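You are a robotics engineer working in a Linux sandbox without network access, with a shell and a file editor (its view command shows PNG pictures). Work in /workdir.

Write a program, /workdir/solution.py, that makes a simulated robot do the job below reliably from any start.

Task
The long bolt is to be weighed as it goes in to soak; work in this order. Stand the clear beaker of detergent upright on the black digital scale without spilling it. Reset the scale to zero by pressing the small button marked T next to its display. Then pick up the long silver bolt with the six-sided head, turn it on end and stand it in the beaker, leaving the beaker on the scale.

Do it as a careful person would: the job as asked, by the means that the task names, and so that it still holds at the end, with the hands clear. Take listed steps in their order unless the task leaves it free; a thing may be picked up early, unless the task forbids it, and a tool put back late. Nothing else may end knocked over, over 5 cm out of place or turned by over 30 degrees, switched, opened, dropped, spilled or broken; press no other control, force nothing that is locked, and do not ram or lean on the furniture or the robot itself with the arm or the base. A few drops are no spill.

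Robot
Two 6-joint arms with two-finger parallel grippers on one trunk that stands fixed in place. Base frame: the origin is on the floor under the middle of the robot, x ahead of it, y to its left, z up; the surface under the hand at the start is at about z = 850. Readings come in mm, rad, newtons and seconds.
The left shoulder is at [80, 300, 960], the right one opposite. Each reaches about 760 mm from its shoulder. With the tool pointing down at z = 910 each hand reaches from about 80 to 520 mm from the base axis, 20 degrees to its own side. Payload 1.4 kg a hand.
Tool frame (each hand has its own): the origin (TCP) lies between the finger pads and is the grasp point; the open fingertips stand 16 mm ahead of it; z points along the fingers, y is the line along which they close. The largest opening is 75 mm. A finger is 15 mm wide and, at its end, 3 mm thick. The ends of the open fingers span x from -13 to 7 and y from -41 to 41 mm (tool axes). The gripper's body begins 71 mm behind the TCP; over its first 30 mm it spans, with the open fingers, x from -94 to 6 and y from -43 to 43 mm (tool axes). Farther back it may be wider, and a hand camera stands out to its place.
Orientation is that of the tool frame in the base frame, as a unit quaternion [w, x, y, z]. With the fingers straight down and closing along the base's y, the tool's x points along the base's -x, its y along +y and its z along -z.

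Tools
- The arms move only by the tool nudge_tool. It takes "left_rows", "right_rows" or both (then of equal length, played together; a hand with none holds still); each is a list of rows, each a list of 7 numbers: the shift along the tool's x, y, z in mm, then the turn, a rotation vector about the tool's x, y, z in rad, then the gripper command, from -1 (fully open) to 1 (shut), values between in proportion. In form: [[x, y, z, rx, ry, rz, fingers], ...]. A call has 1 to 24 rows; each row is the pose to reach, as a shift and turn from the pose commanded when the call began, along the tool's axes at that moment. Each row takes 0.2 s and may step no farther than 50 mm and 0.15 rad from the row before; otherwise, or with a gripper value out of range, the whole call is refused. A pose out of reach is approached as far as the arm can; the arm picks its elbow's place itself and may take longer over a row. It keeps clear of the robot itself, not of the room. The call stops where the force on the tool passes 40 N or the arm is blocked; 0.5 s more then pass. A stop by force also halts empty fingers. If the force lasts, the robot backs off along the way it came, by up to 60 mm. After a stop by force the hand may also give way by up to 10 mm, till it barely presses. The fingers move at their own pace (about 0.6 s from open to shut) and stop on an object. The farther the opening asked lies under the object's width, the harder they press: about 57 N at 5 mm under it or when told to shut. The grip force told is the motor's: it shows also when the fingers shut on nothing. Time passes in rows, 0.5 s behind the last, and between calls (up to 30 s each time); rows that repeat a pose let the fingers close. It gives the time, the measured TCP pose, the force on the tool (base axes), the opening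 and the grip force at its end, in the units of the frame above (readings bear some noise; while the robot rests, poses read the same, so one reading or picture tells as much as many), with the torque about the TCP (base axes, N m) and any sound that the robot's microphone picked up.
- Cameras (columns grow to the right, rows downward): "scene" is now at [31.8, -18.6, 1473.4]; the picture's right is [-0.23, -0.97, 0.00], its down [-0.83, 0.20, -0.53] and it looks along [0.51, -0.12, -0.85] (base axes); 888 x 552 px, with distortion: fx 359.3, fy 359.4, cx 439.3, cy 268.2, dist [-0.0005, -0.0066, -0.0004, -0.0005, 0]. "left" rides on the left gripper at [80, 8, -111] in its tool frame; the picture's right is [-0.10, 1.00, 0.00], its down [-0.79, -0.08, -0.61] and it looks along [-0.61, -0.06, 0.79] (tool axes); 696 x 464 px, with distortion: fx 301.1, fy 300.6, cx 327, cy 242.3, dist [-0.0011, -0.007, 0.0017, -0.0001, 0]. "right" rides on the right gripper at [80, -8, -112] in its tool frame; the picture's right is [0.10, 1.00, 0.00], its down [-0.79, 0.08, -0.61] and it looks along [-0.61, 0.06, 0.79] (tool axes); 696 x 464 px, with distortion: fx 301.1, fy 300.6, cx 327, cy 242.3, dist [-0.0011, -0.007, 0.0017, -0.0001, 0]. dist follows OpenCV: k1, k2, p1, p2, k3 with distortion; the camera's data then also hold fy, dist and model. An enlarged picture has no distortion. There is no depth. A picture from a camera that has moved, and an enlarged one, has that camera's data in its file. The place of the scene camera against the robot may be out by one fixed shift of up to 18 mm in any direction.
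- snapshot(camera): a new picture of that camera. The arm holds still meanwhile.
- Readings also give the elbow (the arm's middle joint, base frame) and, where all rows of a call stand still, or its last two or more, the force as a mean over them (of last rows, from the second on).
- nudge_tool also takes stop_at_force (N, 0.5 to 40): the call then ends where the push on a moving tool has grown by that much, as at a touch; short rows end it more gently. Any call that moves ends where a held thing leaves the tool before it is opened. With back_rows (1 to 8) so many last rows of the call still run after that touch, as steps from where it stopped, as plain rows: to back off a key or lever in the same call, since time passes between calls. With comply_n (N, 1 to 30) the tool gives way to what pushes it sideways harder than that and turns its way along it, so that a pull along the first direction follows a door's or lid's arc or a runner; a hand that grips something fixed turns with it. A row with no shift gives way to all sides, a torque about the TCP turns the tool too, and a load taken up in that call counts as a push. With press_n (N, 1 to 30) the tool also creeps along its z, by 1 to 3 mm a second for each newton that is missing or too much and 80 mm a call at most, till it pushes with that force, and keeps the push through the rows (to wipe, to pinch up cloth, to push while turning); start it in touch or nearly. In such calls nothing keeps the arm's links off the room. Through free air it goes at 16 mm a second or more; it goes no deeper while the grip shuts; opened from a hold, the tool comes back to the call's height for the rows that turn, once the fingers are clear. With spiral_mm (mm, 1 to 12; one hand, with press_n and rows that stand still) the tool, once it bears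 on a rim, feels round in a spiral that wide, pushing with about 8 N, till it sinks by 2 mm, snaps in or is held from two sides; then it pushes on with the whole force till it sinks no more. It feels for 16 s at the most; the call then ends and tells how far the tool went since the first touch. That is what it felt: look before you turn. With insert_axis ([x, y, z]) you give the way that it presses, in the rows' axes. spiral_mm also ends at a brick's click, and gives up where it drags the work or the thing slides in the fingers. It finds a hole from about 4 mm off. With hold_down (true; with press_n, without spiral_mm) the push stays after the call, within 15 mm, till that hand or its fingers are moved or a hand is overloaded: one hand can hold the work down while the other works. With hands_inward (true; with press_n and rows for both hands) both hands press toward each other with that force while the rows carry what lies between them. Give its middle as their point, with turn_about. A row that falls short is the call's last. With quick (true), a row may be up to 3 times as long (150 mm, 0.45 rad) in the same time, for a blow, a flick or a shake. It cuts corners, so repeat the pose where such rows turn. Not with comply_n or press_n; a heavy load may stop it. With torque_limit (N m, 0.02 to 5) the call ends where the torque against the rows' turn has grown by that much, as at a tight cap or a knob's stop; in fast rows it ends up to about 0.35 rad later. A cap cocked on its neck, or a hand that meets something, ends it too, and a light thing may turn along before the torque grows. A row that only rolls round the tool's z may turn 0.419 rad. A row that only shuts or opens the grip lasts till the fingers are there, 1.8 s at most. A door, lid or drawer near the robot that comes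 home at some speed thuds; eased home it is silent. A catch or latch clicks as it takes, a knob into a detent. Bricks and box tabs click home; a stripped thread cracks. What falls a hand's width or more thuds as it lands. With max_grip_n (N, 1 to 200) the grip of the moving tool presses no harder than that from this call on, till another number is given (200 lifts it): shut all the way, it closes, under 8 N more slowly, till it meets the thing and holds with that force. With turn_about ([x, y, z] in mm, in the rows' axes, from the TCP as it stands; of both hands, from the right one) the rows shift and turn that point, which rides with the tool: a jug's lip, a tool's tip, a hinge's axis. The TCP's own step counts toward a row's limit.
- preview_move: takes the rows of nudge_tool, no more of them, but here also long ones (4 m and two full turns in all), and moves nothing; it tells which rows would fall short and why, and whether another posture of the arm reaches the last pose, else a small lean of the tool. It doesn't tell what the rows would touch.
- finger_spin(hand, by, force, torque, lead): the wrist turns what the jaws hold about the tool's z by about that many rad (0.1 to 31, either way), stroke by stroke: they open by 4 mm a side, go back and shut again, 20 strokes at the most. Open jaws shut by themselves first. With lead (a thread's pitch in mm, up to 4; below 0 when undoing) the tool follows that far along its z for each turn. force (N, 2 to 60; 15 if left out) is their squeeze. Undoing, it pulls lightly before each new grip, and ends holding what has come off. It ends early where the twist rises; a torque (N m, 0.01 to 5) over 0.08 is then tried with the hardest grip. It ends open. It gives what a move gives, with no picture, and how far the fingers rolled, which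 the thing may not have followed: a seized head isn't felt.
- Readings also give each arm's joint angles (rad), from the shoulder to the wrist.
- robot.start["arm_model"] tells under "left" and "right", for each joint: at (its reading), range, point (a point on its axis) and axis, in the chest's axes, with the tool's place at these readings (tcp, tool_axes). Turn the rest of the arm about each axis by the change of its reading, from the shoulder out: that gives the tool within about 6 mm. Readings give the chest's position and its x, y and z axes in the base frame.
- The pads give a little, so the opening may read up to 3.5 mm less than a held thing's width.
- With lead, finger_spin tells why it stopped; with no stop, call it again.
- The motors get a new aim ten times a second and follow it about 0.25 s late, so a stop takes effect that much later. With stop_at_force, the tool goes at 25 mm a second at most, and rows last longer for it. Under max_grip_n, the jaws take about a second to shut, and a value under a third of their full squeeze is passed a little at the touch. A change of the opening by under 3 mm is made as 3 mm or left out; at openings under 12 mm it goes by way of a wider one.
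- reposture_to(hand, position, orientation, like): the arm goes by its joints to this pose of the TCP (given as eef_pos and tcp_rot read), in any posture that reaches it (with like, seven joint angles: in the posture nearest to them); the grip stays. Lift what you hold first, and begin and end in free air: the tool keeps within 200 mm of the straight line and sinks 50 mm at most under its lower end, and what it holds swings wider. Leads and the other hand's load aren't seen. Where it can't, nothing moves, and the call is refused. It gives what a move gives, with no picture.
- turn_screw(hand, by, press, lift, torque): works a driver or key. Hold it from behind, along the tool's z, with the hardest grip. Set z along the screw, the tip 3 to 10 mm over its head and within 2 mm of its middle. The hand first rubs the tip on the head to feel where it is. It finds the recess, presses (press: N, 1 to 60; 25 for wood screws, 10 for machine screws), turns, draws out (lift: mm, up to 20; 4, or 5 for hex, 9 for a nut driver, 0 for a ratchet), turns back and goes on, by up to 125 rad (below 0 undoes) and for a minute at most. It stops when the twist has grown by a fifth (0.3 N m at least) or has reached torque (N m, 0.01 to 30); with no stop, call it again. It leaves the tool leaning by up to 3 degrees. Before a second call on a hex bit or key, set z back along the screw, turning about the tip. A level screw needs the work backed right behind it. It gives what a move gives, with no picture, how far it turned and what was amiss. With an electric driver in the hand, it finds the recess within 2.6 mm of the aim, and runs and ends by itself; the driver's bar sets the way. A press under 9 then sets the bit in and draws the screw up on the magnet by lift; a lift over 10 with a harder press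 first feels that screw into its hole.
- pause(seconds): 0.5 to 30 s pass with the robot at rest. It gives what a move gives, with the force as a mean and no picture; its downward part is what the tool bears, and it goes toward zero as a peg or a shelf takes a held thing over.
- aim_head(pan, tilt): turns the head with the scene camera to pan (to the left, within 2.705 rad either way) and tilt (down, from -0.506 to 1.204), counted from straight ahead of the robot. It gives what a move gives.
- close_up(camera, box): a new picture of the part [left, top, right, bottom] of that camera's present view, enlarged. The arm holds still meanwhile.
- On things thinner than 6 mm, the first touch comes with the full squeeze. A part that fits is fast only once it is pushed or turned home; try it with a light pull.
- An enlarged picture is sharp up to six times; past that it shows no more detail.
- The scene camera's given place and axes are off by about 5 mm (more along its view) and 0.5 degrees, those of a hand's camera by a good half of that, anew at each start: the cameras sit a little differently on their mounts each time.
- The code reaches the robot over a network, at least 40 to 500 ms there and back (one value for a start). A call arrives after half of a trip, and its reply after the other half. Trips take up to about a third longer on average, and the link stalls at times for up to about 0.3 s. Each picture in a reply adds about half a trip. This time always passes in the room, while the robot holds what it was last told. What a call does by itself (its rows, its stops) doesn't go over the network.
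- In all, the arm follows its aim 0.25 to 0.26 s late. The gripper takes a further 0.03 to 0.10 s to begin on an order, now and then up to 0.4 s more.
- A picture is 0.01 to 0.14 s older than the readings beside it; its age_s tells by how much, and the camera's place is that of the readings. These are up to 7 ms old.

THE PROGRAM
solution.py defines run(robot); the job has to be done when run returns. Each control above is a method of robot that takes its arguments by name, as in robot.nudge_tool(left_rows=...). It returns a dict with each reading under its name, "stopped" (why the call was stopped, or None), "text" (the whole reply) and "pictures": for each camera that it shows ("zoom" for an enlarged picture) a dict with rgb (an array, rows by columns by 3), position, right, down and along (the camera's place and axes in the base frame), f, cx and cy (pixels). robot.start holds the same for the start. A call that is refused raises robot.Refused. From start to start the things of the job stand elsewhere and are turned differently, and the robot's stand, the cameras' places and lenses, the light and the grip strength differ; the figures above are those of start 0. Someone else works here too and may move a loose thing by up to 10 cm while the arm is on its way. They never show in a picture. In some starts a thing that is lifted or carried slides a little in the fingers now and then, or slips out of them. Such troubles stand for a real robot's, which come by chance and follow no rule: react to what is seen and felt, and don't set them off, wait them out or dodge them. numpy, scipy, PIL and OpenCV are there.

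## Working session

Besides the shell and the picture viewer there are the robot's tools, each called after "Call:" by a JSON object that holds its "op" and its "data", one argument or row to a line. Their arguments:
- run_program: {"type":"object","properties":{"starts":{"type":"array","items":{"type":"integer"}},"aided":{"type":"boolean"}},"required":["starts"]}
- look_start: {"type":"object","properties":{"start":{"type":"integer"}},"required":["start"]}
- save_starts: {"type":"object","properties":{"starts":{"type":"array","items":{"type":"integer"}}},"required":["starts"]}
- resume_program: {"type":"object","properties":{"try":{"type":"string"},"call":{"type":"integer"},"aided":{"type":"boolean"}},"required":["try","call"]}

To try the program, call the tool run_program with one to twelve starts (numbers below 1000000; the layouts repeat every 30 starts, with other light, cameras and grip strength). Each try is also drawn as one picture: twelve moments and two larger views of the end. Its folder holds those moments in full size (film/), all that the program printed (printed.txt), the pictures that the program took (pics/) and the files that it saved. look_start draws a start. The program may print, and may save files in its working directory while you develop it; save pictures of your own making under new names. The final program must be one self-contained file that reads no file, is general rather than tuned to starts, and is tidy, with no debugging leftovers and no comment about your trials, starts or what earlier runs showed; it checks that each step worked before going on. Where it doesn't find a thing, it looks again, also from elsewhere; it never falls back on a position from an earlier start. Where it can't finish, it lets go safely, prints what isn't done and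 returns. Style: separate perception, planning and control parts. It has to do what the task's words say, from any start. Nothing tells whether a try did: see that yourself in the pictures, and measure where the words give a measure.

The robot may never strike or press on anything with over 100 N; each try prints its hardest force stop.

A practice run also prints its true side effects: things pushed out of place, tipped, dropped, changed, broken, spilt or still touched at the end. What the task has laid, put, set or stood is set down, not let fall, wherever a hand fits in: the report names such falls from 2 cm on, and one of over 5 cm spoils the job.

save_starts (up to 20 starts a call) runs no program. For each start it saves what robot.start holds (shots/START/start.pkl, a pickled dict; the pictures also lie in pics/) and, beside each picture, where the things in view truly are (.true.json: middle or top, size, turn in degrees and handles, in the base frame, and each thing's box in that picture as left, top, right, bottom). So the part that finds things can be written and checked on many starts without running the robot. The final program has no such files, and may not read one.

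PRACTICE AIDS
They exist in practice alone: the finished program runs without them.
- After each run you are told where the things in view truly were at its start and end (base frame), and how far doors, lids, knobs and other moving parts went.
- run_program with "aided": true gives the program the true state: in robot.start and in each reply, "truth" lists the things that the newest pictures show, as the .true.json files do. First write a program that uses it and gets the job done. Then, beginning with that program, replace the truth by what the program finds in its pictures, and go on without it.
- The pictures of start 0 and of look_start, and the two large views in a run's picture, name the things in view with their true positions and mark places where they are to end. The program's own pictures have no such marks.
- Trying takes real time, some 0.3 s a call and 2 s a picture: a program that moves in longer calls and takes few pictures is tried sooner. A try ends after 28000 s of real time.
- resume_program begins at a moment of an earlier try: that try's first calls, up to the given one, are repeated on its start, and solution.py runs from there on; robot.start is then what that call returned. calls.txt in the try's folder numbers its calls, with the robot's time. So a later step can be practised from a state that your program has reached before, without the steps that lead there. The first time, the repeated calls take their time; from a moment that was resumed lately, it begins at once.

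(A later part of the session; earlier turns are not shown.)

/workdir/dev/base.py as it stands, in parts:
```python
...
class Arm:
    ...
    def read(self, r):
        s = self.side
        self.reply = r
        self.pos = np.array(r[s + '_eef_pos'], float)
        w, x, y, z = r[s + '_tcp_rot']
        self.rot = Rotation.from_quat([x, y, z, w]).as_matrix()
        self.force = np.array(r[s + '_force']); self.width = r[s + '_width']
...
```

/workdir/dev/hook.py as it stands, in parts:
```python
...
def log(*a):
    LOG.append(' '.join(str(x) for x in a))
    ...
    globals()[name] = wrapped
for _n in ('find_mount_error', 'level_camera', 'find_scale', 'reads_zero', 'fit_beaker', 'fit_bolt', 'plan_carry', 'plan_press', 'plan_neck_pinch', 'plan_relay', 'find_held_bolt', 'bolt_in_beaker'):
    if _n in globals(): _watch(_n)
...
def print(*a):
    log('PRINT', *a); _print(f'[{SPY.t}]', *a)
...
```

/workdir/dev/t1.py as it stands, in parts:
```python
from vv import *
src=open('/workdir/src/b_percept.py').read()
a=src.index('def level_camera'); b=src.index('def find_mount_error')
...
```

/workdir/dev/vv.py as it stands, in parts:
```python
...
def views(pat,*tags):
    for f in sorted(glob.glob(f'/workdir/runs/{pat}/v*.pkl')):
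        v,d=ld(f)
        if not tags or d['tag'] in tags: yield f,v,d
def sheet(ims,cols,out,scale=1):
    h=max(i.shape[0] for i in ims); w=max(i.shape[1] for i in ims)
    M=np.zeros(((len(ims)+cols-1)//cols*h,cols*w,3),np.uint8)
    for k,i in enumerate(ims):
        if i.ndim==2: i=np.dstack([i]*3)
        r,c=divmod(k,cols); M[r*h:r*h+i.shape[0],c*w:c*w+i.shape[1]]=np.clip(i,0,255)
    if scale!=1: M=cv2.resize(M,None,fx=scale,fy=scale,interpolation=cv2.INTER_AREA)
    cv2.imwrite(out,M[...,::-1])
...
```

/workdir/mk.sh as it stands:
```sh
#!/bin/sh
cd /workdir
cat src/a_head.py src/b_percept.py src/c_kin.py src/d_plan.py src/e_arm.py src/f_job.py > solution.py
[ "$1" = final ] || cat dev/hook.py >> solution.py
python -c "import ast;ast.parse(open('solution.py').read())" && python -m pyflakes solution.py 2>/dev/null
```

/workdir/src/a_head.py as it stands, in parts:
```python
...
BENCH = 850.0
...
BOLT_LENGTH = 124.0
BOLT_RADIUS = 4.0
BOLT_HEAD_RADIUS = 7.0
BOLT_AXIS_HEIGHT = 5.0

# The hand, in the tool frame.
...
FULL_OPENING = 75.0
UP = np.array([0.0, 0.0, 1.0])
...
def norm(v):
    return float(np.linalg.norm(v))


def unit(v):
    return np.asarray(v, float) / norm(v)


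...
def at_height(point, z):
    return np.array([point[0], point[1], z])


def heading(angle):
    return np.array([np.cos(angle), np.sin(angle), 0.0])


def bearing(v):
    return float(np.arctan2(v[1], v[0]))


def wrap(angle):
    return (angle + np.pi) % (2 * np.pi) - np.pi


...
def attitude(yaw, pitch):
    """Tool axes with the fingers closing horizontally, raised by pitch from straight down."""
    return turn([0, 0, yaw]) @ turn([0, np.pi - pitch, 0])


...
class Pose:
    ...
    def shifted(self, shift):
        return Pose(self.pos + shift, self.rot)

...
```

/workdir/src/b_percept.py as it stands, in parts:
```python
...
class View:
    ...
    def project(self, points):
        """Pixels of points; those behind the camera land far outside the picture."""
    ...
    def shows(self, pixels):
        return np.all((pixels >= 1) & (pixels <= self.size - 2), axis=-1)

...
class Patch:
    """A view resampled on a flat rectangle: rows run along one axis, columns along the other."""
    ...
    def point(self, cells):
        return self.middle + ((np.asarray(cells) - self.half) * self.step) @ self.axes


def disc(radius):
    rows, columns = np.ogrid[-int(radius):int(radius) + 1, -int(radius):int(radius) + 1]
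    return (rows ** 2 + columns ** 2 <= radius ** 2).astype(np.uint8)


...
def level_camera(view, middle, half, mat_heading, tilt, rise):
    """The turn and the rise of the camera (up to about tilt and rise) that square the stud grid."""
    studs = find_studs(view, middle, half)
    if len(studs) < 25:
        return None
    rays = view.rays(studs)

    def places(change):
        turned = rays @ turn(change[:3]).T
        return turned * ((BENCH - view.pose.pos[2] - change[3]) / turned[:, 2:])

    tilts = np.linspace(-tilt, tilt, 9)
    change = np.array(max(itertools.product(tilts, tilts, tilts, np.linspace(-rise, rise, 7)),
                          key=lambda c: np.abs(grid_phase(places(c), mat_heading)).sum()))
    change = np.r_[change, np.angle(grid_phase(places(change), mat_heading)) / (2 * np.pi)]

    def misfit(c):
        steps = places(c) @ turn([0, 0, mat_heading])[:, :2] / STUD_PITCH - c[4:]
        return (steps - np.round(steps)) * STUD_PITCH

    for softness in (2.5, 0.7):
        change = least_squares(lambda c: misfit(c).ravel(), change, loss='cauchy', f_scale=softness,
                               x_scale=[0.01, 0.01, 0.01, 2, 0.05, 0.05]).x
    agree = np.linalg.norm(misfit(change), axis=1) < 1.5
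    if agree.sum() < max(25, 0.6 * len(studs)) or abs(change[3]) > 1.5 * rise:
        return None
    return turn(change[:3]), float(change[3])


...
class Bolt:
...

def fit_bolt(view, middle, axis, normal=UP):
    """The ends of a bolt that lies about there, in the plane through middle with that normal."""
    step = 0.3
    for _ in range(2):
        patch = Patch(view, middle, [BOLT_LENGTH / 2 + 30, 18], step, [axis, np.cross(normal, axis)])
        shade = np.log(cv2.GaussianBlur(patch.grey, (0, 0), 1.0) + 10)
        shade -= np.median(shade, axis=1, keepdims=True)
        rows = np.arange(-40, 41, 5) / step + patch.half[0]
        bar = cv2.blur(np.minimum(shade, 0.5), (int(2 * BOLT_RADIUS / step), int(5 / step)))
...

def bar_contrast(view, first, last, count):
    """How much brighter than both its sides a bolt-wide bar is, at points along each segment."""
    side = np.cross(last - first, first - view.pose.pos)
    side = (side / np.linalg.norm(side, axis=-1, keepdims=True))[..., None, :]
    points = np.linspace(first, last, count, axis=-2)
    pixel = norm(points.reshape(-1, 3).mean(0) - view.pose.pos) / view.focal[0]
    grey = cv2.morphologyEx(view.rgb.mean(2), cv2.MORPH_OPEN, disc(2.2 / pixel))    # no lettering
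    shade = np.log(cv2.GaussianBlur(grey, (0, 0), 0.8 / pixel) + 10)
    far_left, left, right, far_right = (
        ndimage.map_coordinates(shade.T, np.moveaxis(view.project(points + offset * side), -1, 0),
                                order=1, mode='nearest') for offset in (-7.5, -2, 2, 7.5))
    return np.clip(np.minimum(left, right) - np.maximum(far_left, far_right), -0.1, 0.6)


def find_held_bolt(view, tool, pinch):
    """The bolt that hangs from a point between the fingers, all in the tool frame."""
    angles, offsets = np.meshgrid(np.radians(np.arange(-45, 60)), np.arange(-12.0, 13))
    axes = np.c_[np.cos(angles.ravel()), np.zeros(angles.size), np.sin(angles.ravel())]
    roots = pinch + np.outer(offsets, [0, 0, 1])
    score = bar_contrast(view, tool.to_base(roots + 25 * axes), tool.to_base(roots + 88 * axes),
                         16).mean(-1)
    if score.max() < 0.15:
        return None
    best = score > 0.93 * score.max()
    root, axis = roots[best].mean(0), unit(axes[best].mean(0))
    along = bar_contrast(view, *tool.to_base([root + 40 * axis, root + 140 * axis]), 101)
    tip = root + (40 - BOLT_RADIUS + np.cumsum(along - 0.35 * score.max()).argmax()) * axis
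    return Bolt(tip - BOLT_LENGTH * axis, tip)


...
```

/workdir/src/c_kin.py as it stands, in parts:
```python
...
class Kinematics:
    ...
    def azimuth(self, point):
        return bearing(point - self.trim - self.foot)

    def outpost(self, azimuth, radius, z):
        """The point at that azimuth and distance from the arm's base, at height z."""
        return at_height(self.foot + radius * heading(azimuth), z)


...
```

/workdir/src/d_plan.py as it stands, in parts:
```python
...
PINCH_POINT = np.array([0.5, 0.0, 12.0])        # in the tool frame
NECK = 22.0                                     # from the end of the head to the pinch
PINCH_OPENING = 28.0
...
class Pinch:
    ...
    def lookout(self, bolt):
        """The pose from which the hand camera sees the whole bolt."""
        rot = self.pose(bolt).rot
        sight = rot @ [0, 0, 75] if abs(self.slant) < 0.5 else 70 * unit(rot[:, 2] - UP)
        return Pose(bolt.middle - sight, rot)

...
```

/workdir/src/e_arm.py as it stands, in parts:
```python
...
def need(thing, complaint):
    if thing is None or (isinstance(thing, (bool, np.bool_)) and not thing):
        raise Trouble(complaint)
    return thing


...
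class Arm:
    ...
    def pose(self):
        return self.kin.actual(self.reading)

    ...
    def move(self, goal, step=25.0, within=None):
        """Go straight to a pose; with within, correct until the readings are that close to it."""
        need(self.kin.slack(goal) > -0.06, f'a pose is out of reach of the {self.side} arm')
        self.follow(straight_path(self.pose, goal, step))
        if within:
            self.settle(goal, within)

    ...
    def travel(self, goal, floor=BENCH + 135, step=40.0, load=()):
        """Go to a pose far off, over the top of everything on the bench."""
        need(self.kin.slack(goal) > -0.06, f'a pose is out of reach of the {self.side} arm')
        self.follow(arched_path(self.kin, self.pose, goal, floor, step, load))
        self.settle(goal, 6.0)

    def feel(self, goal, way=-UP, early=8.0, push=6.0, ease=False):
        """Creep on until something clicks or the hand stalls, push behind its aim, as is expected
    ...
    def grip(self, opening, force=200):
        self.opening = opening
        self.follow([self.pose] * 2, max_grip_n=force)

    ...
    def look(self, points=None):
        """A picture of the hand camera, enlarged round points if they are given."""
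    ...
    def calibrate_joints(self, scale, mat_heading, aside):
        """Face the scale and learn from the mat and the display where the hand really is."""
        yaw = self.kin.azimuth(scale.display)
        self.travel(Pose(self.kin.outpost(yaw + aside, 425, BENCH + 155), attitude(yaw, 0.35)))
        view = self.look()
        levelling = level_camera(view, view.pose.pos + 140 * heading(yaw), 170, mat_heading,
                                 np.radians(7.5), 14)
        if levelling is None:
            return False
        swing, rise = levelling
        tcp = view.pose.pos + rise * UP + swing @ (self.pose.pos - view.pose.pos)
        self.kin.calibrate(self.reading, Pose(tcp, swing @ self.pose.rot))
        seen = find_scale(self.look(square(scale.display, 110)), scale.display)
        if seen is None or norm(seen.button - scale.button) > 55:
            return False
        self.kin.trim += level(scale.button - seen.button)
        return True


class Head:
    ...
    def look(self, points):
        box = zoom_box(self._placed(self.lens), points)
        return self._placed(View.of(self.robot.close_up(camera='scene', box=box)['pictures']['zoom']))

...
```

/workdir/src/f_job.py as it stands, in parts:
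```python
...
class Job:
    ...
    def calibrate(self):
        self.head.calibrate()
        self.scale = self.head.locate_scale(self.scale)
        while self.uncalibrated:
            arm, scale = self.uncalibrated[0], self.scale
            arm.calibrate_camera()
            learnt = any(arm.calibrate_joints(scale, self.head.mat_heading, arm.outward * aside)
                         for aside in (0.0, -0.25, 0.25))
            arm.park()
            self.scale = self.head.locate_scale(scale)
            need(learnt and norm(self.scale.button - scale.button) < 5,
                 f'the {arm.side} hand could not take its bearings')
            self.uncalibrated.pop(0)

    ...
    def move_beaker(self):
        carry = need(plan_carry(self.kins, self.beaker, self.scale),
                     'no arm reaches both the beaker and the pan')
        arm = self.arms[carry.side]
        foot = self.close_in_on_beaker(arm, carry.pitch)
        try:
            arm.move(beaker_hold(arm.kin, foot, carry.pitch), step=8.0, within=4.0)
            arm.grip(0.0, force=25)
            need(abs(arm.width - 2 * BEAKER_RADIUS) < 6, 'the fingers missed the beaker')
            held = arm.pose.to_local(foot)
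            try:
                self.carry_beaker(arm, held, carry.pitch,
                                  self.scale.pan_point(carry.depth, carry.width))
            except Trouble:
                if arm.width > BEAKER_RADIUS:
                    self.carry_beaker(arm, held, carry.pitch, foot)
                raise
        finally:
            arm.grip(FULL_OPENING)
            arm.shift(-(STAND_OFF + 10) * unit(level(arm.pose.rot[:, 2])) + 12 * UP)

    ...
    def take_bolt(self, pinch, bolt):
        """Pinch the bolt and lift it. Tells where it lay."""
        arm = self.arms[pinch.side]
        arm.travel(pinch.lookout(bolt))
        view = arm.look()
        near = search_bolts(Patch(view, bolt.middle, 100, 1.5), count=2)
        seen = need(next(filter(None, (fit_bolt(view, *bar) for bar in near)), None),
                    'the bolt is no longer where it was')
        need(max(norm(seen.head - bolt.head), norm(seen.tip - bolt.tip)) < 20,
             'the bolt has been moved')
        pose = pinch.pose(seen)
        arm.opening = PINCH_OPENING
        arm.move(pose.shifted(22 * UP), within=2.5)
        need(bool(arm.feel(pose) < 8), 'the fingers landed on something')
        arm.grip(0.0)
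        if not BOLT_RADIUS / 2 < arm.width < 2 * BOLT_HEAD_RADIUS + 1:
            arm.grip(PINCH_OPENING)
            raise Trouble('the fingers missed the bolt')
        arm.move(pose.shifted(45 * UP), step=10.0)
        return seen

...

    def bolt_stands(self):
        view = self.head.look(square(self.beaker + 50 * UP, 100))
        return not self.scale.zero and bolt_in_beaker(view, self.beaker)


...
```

View /workdir/view/m.png

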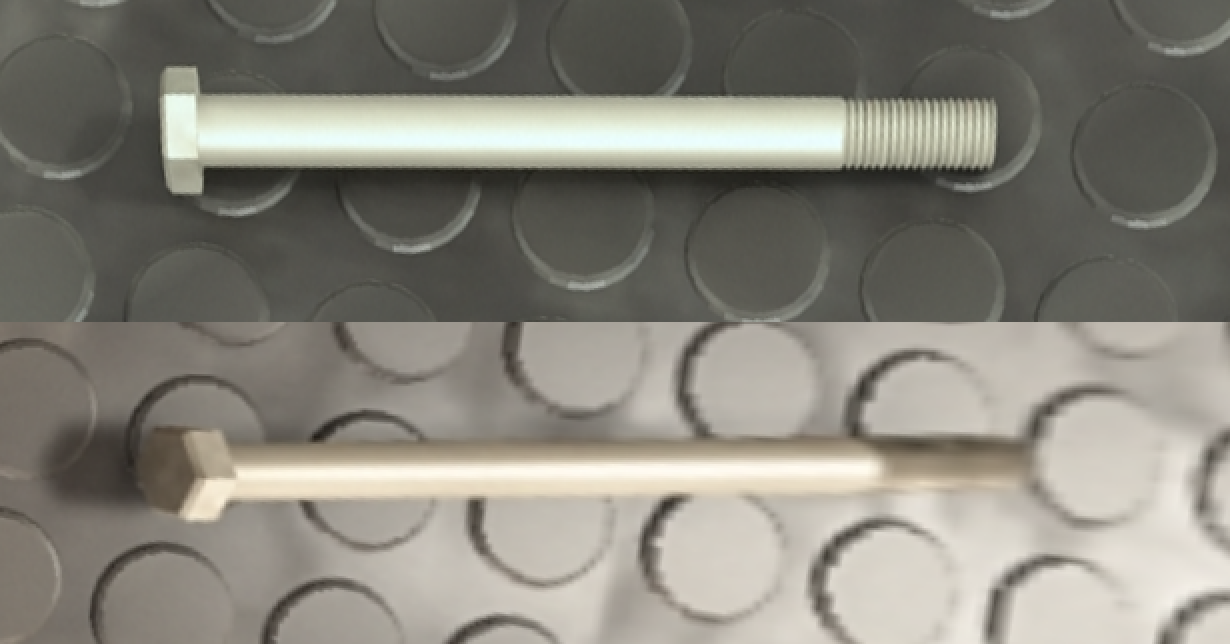

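```bash
cd /workdir && python - <<'E'
p='src/b_percept.py'; s=open(p).read()
a=s.index('def fit_bolt'); b=s.index('def bar_contrast')
new='''def fit_bolt(view, middle, axis):
    """The ends of a bolt that lies about there; None if that bar is not as long as the bolt."""
    step = 0.3
    for _ in range(2):
        patch = Patch(view, middle, [BOLT_LENGTH / 2 + 30, 20], step, [axis, np.cross(UP, axis)])
        radius = BOLT_RADIUS / abs(unit(np.cross(axis, middle - view.pose.pos)) @ patch.axes[1])
        shade = np.log(cv2.GaussianBlur(patch.grey, (0, 0), 1.0) + 10)
        shade = np.minimum(shade - np.median(shade, axis=1, keepdims=True), 0.5)
        rows = np.arange(-40, 41, 5) / step + patch.half[0]
        columns = cv2.blur(shade, (int(2 * radius / step), int(5 / step)))[rows.astype(int)].argmax(1)
        line = least_squares(lambda c: np.polyval(c, rows - patch.half[0]) - columns,
                             [0.0, np.median(columns)], loss='cauchy', f_scale=3.0).x
        middle = patch.point([patch.half[0], line[1]])
        axis = unit(np.array([1.0, line[0]]) @ patch.axes)
    across = np.abs(np.arange(shade.shape[1]) - line[1]) * step / radius
    core = shade[:, across < 0.7].mean(1)
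    flank = shade[:, (across > 1.15) & (across < 1.6)].mean(1)
    glow = np.median(core[rows.astype(int)])
    if glow < 0.2:
        return None
    total = np.cumsum(np.minimum(core, 0.7 * glow) - 0.35 * glow)
    first = int(total[:patch.half[0]].argmin())
    last = int(total[patch.half[0]:].argmax()) + patch.half[0]
    if not patch.seen[[first, last]].all():
        return None
    ends = [patch.point([row, line[1]]) for row in (first, last)]
    head = int(8 / step)
    SC.append((flank[last - head:last].mean(), flank[first:first + head].mean()))
    if flank[last - head:last].mean() > flank[first:first + head].mean():
        ends.reverse()
    for end, radius in zip(ends, (BOLT_HEAD_RADIUS, BOLT_RADIUS)):
        end += unit(middle - end) * (0.5 + radius * jut(view, end, axis))
    return Bolt(*ends) if abs(norm(ends[1] - ends[0]) - BOLT_LENGTH) < 9 else None


def jut(view, end, axis):
    """How far an end face, seen aslant, seems to reach along the axis, for each mm of its radius."""
    sight = end - view.pose.pos
    return abs(sight @ axis) / norm(np.cross(sight, axis))


def sample_bar(view, image, first, last, count, offsets):
    """Values of an image at points along each segment, for each offset to its side as seen."""
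    side = np.cross(last - first, first - view.pose.pos)
    side = (side / np.linalg.norm(side, axis=-1, keepdims=True))[..., None, :]
    points = np.linspace(first, last, count, axis=-2)
    return [ndimage.map_coordinates(image.T, np.moveaxis(view.project(points + offset * side), -1, 0),
                                    order=1, mode='nearest') for offset in offsets]


def track_bolt(view, bolt):
    """A lying bolt near where it is expected, by the two edges of its shank. Against the glare of
    the mat these may be darker or brighter than the ground."""
    logs = np.log(cv2.GaussianBlur(view.rgb, (0, 0), 0.8) + 10)
    images = logs.mean(2), 4 * (logs[..., 0] - logs[..., 2])

    def edges(first, last, count):
        offsets = np.outer([1, -1], [BOLT_RADIUS - 1.3, BOLT_RADIUS + 1.3]).ravel()
        steps = np.array([sample_bar(view, image, first, last, count, offsets) for image in images])
        return np.tanh(np.linalg.norm(steps[:, 0::2] - steps[:, 1::2], axis=0) / 0.3).mean(0)

    side = np.cross(UP, bolt.axis)
    aside, askew = (grid.reshape(-1, 1) for grid in np.mgrid[-20:20.1:0.5, -5:5.1:0.5])
    heads, tips = bolt.head + (aside - askew) * side, bolt.tip + (aside + askew) * side
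    scores = edges(heads, tips, 42).mean(-1)
    line = Bolt(heads[scores.argmax()], tips[scores.argmax()])
    reach = 24
    along = edges(line.head - reach * line.axis, line.tip + reach * line.axis,
                  int(BOLT_LENGTH) + 2 * reach + 1)
    from_head = (line.head - view.pose.pos) @ line.axis > 0
    hidden = int(BOLT_HEAD_HEIGHT + (0.7 * BOLT_HEAD_RADIUS * jut(view, line.head, line.axis) if from_head else 0))
    fits = np.convolve(along[hidden:], np.ones(int(BOLT_LENGTH) - hidden), 'valid')
    shift = (fits.argmax() - reach) * line.axis
    SC.append((scores.max(), np.median(scores), along))
    return Bolt(line.head + shift, line.tip + shift) if scores.max() > 0.5 else None


SC = []
'''
s=s[:a]+new+s[b:]
a=s.index('def bar_contrast'); b=s.index('def find_held_bolt')
s=s[:a]+'''def bar_contrast(view, first, last, count):
    """How much brighter than both its sides a bolt-wide bar is, at points along each segment."""
    pixel = norm(np.reshape(first, (-1, 3)).mean(0) - view.pose.pos) / view.focal[0]
    grey = cv2.morphologyEx(view.rgb.mean(2), cv2.MORPH_OPEN, disc(2.2 / pixel))    # no lettering
    shade = np.log(cv2.GaussianBlur(grey, (0, 0), 0.8 / pixel) + 10)
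    far_left, left, right, far_right = sample_bar(view, shade, first, last, count, (-7.5, -2, 2, 7.5))
    return np.clip(np.minimum(left, right) - np.maximum(far_left, far_right), -0.1, 0.6)


'''+s[b:]
s=s.replace("agree.sum() < max(25, 0.6 * len(studs))","agree.sum() < max(25, 0.45 * len(studs))")
open(p,'w').write(s)
p='src/a_head.py'; s=open(p).read()
s=s.replace("BOLT_HEAD_RADIUS = 7.0\n","BOLT_HEAD_RADIUS = 7.0\nBOLT_HEAD_HEIGHT = 5.5\n")
open(p,'w').write(s)
E
cd dev && cat > t5.py <<'E'
from vv import *
ims=[]
for f,v,d in views(sys.argv[1],'locate_bolt','take_bolt'):
    if 'start4/' in f and f[-7:-4]>'100': continue
    t=d['truth']['long hex bolt']; ax=heading(np.radians(t['yaw'])); c=at_height(t['centre'],855.)
    F=np.array([ax,np.cross(UP,ax)]).T
    if d['kind']=='scene':
        b=fit_bolt(v,c+[3,3,0],heading(np.radians(t['yaw']+2)))
        print(f[14:],'scene',b and ((b.middle-c)@F,'%.1f %.1f'%(np.degrees(wrap(bearing(b.axis)-bearing(ax))),norm(b.tip-b.head))),np.array(SC[-1])*100)
    else:
        g=Bolt(c-62*ax,c+62*ax); b=track_bolt(v,g)
        print(f[14:],'      hand',b and ((b.middle-c)@F,'%.1f'%(np.degrees(wrap(bearing(b.axis)-bearing(ax))))),'%.2f %.2f'%SC[-1][:2])
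        b=b or g
        p=Patch(v,b.middle,[90,20],0.4,[b.axis,np.cross(UP,b.axis)]); im=p.rgb.transpose(1,0,2).astype(np.uint8).copy()
        for s in (-62,62): cv2.line(im,(int(225+s/0.4),0),(int(225+s/0.4),100),(255,0,0))
        ims.append(im)
sheet(ims,4,'/workdir/view/m.png',1)
E
python t5.py '0[01][089]*'
```

```text
008_start3/v097.pkl scene (array([-1.2, -1.1]), '0.3 123.5') [-22.6  31. ]
008_start3/v100.pkl       hand (array([-1.,  0.]), '-0.0') 0.95 0.39
009_start1/v086.pkl scene (array([ 2.4, -0. ]), '-0.8 123.6') [-16.2  30.5]
009_start1/v089.pkl       hand (array([ 5. , -1.4]), '1.4') 0.96 0.49
009_start21/v095.pkl scene (array([-4.9,  0.4]), '-0.4 123.8') [-20.5  29. ]
009_start21/v098.pkl       hand (array([0., 2.]), '0.0') 0.96 0.40
009_start21/v141.pkl scene (array([-1.9, -3.8]), '1.0 123.5') [-27.4  20.6]
009_start21/v144.pkl       hand (array([-4. , -1.1]), '0.9') 0.95 0.43
009_start5/v107.pkl scene (array([-8.4, -1.7]), '-0.4 123.4') [-26.7  30.5]
009_start5/v110.pkl       hand (array([-7. , -1.1]), '0.5') 0.97 0.46
009_start5/v144.pkl scene (array([-0.2, -8.1]), '0.5 123.4') [-21.5  28.7]
009_start5/v147.pkl       hand (array([ 0. , -8.5]), '0.0') 0.95 0.43
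010_start11/v087.pkl scene (array([-0.9, -4.1]), '-1.0 123.6') [-13.9  38. ]
010_start11/v092.pkl       hand (array([-4. , -6.4]), '-0.9') 0.95 0.39
010_start11/v132.pkl scene (array([ 2. , -3.6]), '-0.7 123.5') [-19.2  27.2]
010_start11/v135.pkl       hand (array([-1., -7.]), '0.0') 0.96 0.46
010_start11/v156.pkl scene (array([ 3.1, -2.7]), '-0.1 123.3') [-22.6  28.8]
010_start11/v159.pkl       hand (array([ 2. , -6.5]), '0.9') 0.97 0.48
010_start12/v109.pkl scene (array([2. , 3.1]), '-1.1 123.3') [-26.4  32. ]
010_start12/v114.pkl       hand (array([ 4. , -0.5]), '-0.5') 0.97 0.46
010_start12/v148.pkl scene (array([-4.3,  0.1]), '0.1 123.5') [-25.4  32.6]
010_start12/v151.pkl       hand (array([-2. ,  2.5]), '0.0') 0.95 0.40
010_start13/v119.pkl scene (array([-5. ,  2.2]), '0.1 124.0') [-30.1  30. ]
010_start13/v123.pkl       hand (array([-5.,  6.]), '-0.5') 0.95 0.39
010_start4/v091.pkl scene (array([-5.3, -4.5]), '0.3 123.8') [-6.1 31.8]
010_start4/v096.pkl       hand (array([-3., -2.]), '-0.5') 0.84 0.39
010_start6/v087.pkl scene (array([-1.9, -0.2]), '1.1 123.5') [-21.3  32.7]
010_start6/v091.pkl       hand (array([0. , 0.5]), '0.9') 0.95 0.46
010_start6/v111.pkl scene (array([-1.5, -0.5]), '0.3 123.9') [-21.6  27.7]
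010_start6/v115.pkl       hand (array([-0. ,  0.5]), '-0.5') 0.95 0.47
010_start8/v085.pkl scene (array([-0.3, -4.6]), '1.1 123.9') [-17.9  27.2]
010_start8/v089.pkl       hand (array([-1., -2.]), '0.5') 0.94 0.45
010_start9/v098.pkl scene (array([ 1.5, -3.7]), '0.1 123.8') [-19.9  23.6]
010_start9/v101.pkl       hand (array([ 4. , -2.1]), '-0.9') 0.94 0.40
```

View /workdir/view/m.png

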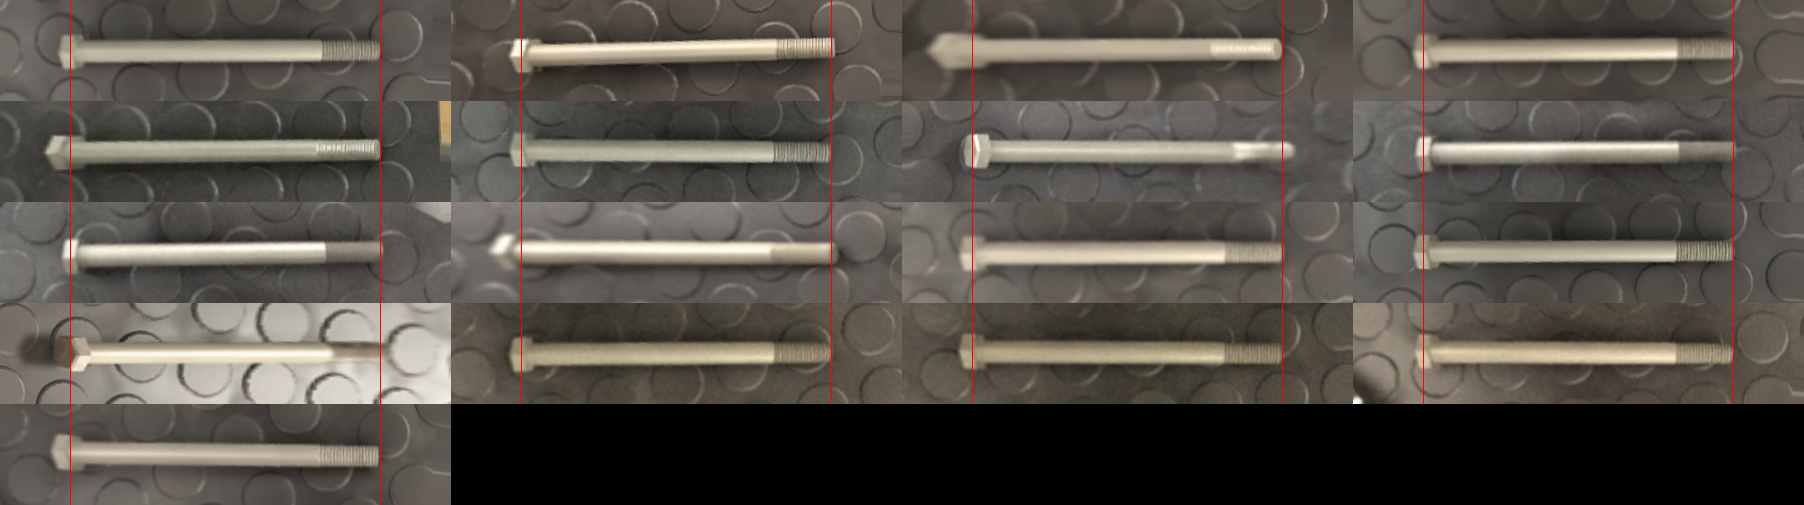

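```bash
cd /workdir && python - <<'E'
p='src/b_percept.py'; s=open(p).read()
s=s.replace("    SC.append((flank[last - head:last].mean(), flank[first:first + head].mean()))\n","")
a=s.index('def track_bolt'); b=s.index('def bar_contrast')
s=s[:a]+'''def track_bolt(view, bolt):
    """A lying bolt near where it is expected, by the two edges of its shank. Against the glare of
    the mat it may be darker than the ground."""
    logs = np.log(cv2.GaussianBlur(view.rgb, (0, 0), 0.8) + 10)
    images = logs.mean(2), 4 * (logs[..., 0] - logs[..., 2])
    offsets = np.outer([1, -1], [BOLT_RADIUS - 1.3, BOLT_RADIUS + 1.3]).ravel()

    def edges(first, last, count):
        """Above 0 where both edges show, below 0 on the bare mat, 0 outside the picture."""
        samples = np.array([sample_bar(view, image, first, last, count, offsets) for image in images])
        steps = np.linalg.norm(samples[:, 0::2] - samples[:, 1::2], axis=0)
        shown = view.shows(view.project(np.linspace(first, last, count, axis=-2)))
        return (np.tanh(steps / 0.3).mean(0) - 0.65) * shown

    side = np.cross(UP, bolt.axis)
    aside, askew = (grid.reshape(-1, 1) for grid in np.mgrid[-20:20.1:0.5, -5:5.1:0.5])
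    heads, tips = bolt.head + (aside - askew) * side, bolt.tip + (aside + askew) * side
    best = edges(heads, tips, 42).mean(-1).argmax()
    line, reach = Bolt(heads[best], tips[best]), 24
    along = edges(line.head - reach * line.axis, line.tip + reach * line.axis,
                  int(BOLT_LENGTH) + 2 * reach + 1)
    behind_head = (line.head - view.pose.pos) @ line.axis > 0
    hidden = int(BOLT_HEAD_HEIGHT + behind_head * BOLT_RADIUS * jut(view, line.head, line.axis))
    fits = np.convolve(along[hidden:], np.ones(int(BOLT_LENGTH) - hidden), 'valid') / BOLT_LENGTH
    shift = (fits.argmax() - reach) * line.axis
    SC.append((fits.max(), 0))
    return Bolt(line.head + shift, line.tip + shift) if fits.max() > 0.07 else None


SC = []
'''+s[b:]
open(p,'w').write(s)

p='src/d_plan.py'; s=open(p).read()
s=s.replace("NECK = 22.0 ","NECK = 19.0 ")
open(p,'w').write(s)

p='src/e_arm.py'; s=open(p).read()
s=s.replace('''        yaw = self.kin.azimuth(scale.display)
        self.travel(Pose(self.kin.outpost(yaw + aside, 425, BENCH + 155), attitude(yaw, 0.35)))
''','''        post = self.kin.outpost(self.kin.azimuth(scale.display) + aside, 425, BENCH + 155)
        yaw = bearing(scale.display - post)
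        self.travel(Pose(post, attitude(yaw, 0.35)))
''')
open(p,'w').write(s)

p='src/f_job.py'; s=open(p).read()
s=s.replace("for aside in (0.0, -0.25, 0.25))","for aside in (0.0, -0.35, 0.35))")
a=s.index("        arm.travel(pinch.lookout(bolt))"); b=s.index("        need(bool(arm.feel(pose) < 8)")
s=s[:a]+'''        arm.travel(pinch.lookout(bolt))
        for _ in range(2):
            seen = need(track_bolt(arm.look(), bolt), 'the bolt is no longer where it was')
            need(norm(seen.middle - bolt.middle) < 20, 'the bolt has been moved')
            bolt, pose = seen, pinch.pose(seen)
            arm.opening = PINCH_OPENING
            arm.move(pose.shifted(22 * UP), within=3.0)
'''+s[b:]
s=s.replace('''        arm.move(pose.shifted(45 * UP), step=10.0)
        return seen''','''        arm.move(pose.shifted(45 * UP), step=10.0)
        return bolt''')
a=s.index("        arm.grip(FULL_OPENING)\n        self.released = True"); b=s.index("    def bolt_stands")
s=s[:a]+'''        arm.grip(PINCH_OPENING)         # no wider, since the fingertips are at the beaker's mouth
        self.released = True
        arm.move(arm.pose.shifted(55 * UP), step=10.0, within=10.0)
        arm.shift(-80 * heading(yaw) + 10 * UP, step=25.0)

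'''+s[b:]
open(p,'w').write(s)
p='dev/hook.py'; s=open(p).read()
s=s.replace("'fit_bolt',","'fit_bolt', 'track_bolt',")
open(p,'w').write(s)
E
./mk.sh; cd dev; sed -i 's/,np.array(SC\[-1\])\*100)/)/' t5.py; python t5.py '0[01][089]*' | grep hand
cat > t6.py <<'E'
from vv import *
rng=np.random.default_rng(0); out=[]
for f,v,d in views('0[01][089]*','take_bolt'):
    t=d['truth']['long hex bolt']; ax=heading(np.radians(t['yaw'])); c=at_height(t['centre'],855.)
    for sg in (1,-1):
        c2=c+sg*42*np.cross(UP,ax); track_bolt(v,Bolt(c2-62*ax,c2+62*ax)); out.append(SC[-1][0])
print(np.sort(out)*100)
E
python t6.py
```

```text
008_start3/v100.pkl       hand (array([-1.,  0.]), '-0.0') 0.32 0.00
009_start1/v089.pkl       hand (array([ 5. , -1.4]), '1.4') 0.31 0.00
009_start21/v098.pkl       hand (array([0., 2.]), '0.0') 0.33 0.00
009_start21/v144.pkl       hand (array([-4. , -1.1]), '0.9') 0.32 0.00
009_start5/v110.pkl       hand (array([-7. , -1.1]), '0.5') 0.33 0.00
009_start5/v147.pkl       hand (array([ 0. , -8.5]), '0.0') 0.32 0.00
010_start11/v092.pkl       hand (array([-4. , -6.4]), '-0.9') 0.31 0.00
010_start11/v135.pkl       hand (array([-1., -7.]), '0.0') 0.32 0.00
010_start11/v159.pkl       hand (array([ 2. , -6.5]), '0.9') 0.32 0.00
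010_start12/v114.pkl       hand (array([ 4. , -0.5]), '-0.5') 0.32 0.00
010_start12/v151.pkl       hand (array([-2. ,  2.5]), '0.0') 0.32 0.00
010_start13/v123.pkl       hand (array([-5.,  6.]), '-0.5') 0.32 0.00
010_start4/v096.pkl       hand (array([-3., -2.]), '-0.5') 0.21 0.00
010_start6/v091.pkl       hand (array([0. , 0.5]), '0.9') 0.32 0.00
010_start6/v115.pkl       hand (array([-0. ,  0.5]), '-0.5') 0.32 0.00
010_start8/v089.pkl       hand (array([-1., -2.]), '0.5') 0.32 0.00
010_start9/v101.pkl       hand (array([ 4. , -2.1]), '-0.9') 0.32 0.00
[-41.9 -41.1 -39.2 -38.8 -37.7 -36.1 -34.9 -34.9 -34.7 -34.6 -33.9 -33.3 -32.6 -31.6 -31.6 -31.1 -29.8 -29.8 -29.7 -28.5 -28.5 -27.8 -27.8 -27.7 -27.7 -27.6 -27.6 -27.3 -26.8 -26.6 -26.4 -25.7 -25.6
 -25.6 -24.9 -24.4 -23.9 -23.5 -23.  -21.4 -20.1 -19.4 -18.9 -18.6]
```

```bash
cd /workdir && python - <<'E'
p='src/b_percept.py'; s=open(p).read()
s=s.replace("    SC.append((fits.max(), 0))\n","").replace("SC = []\n","")
open(p,'w').write(s)
E
./mk.sh; grep -n "SC" src/* | grep -v SCALE
```

```text
(no output)
```

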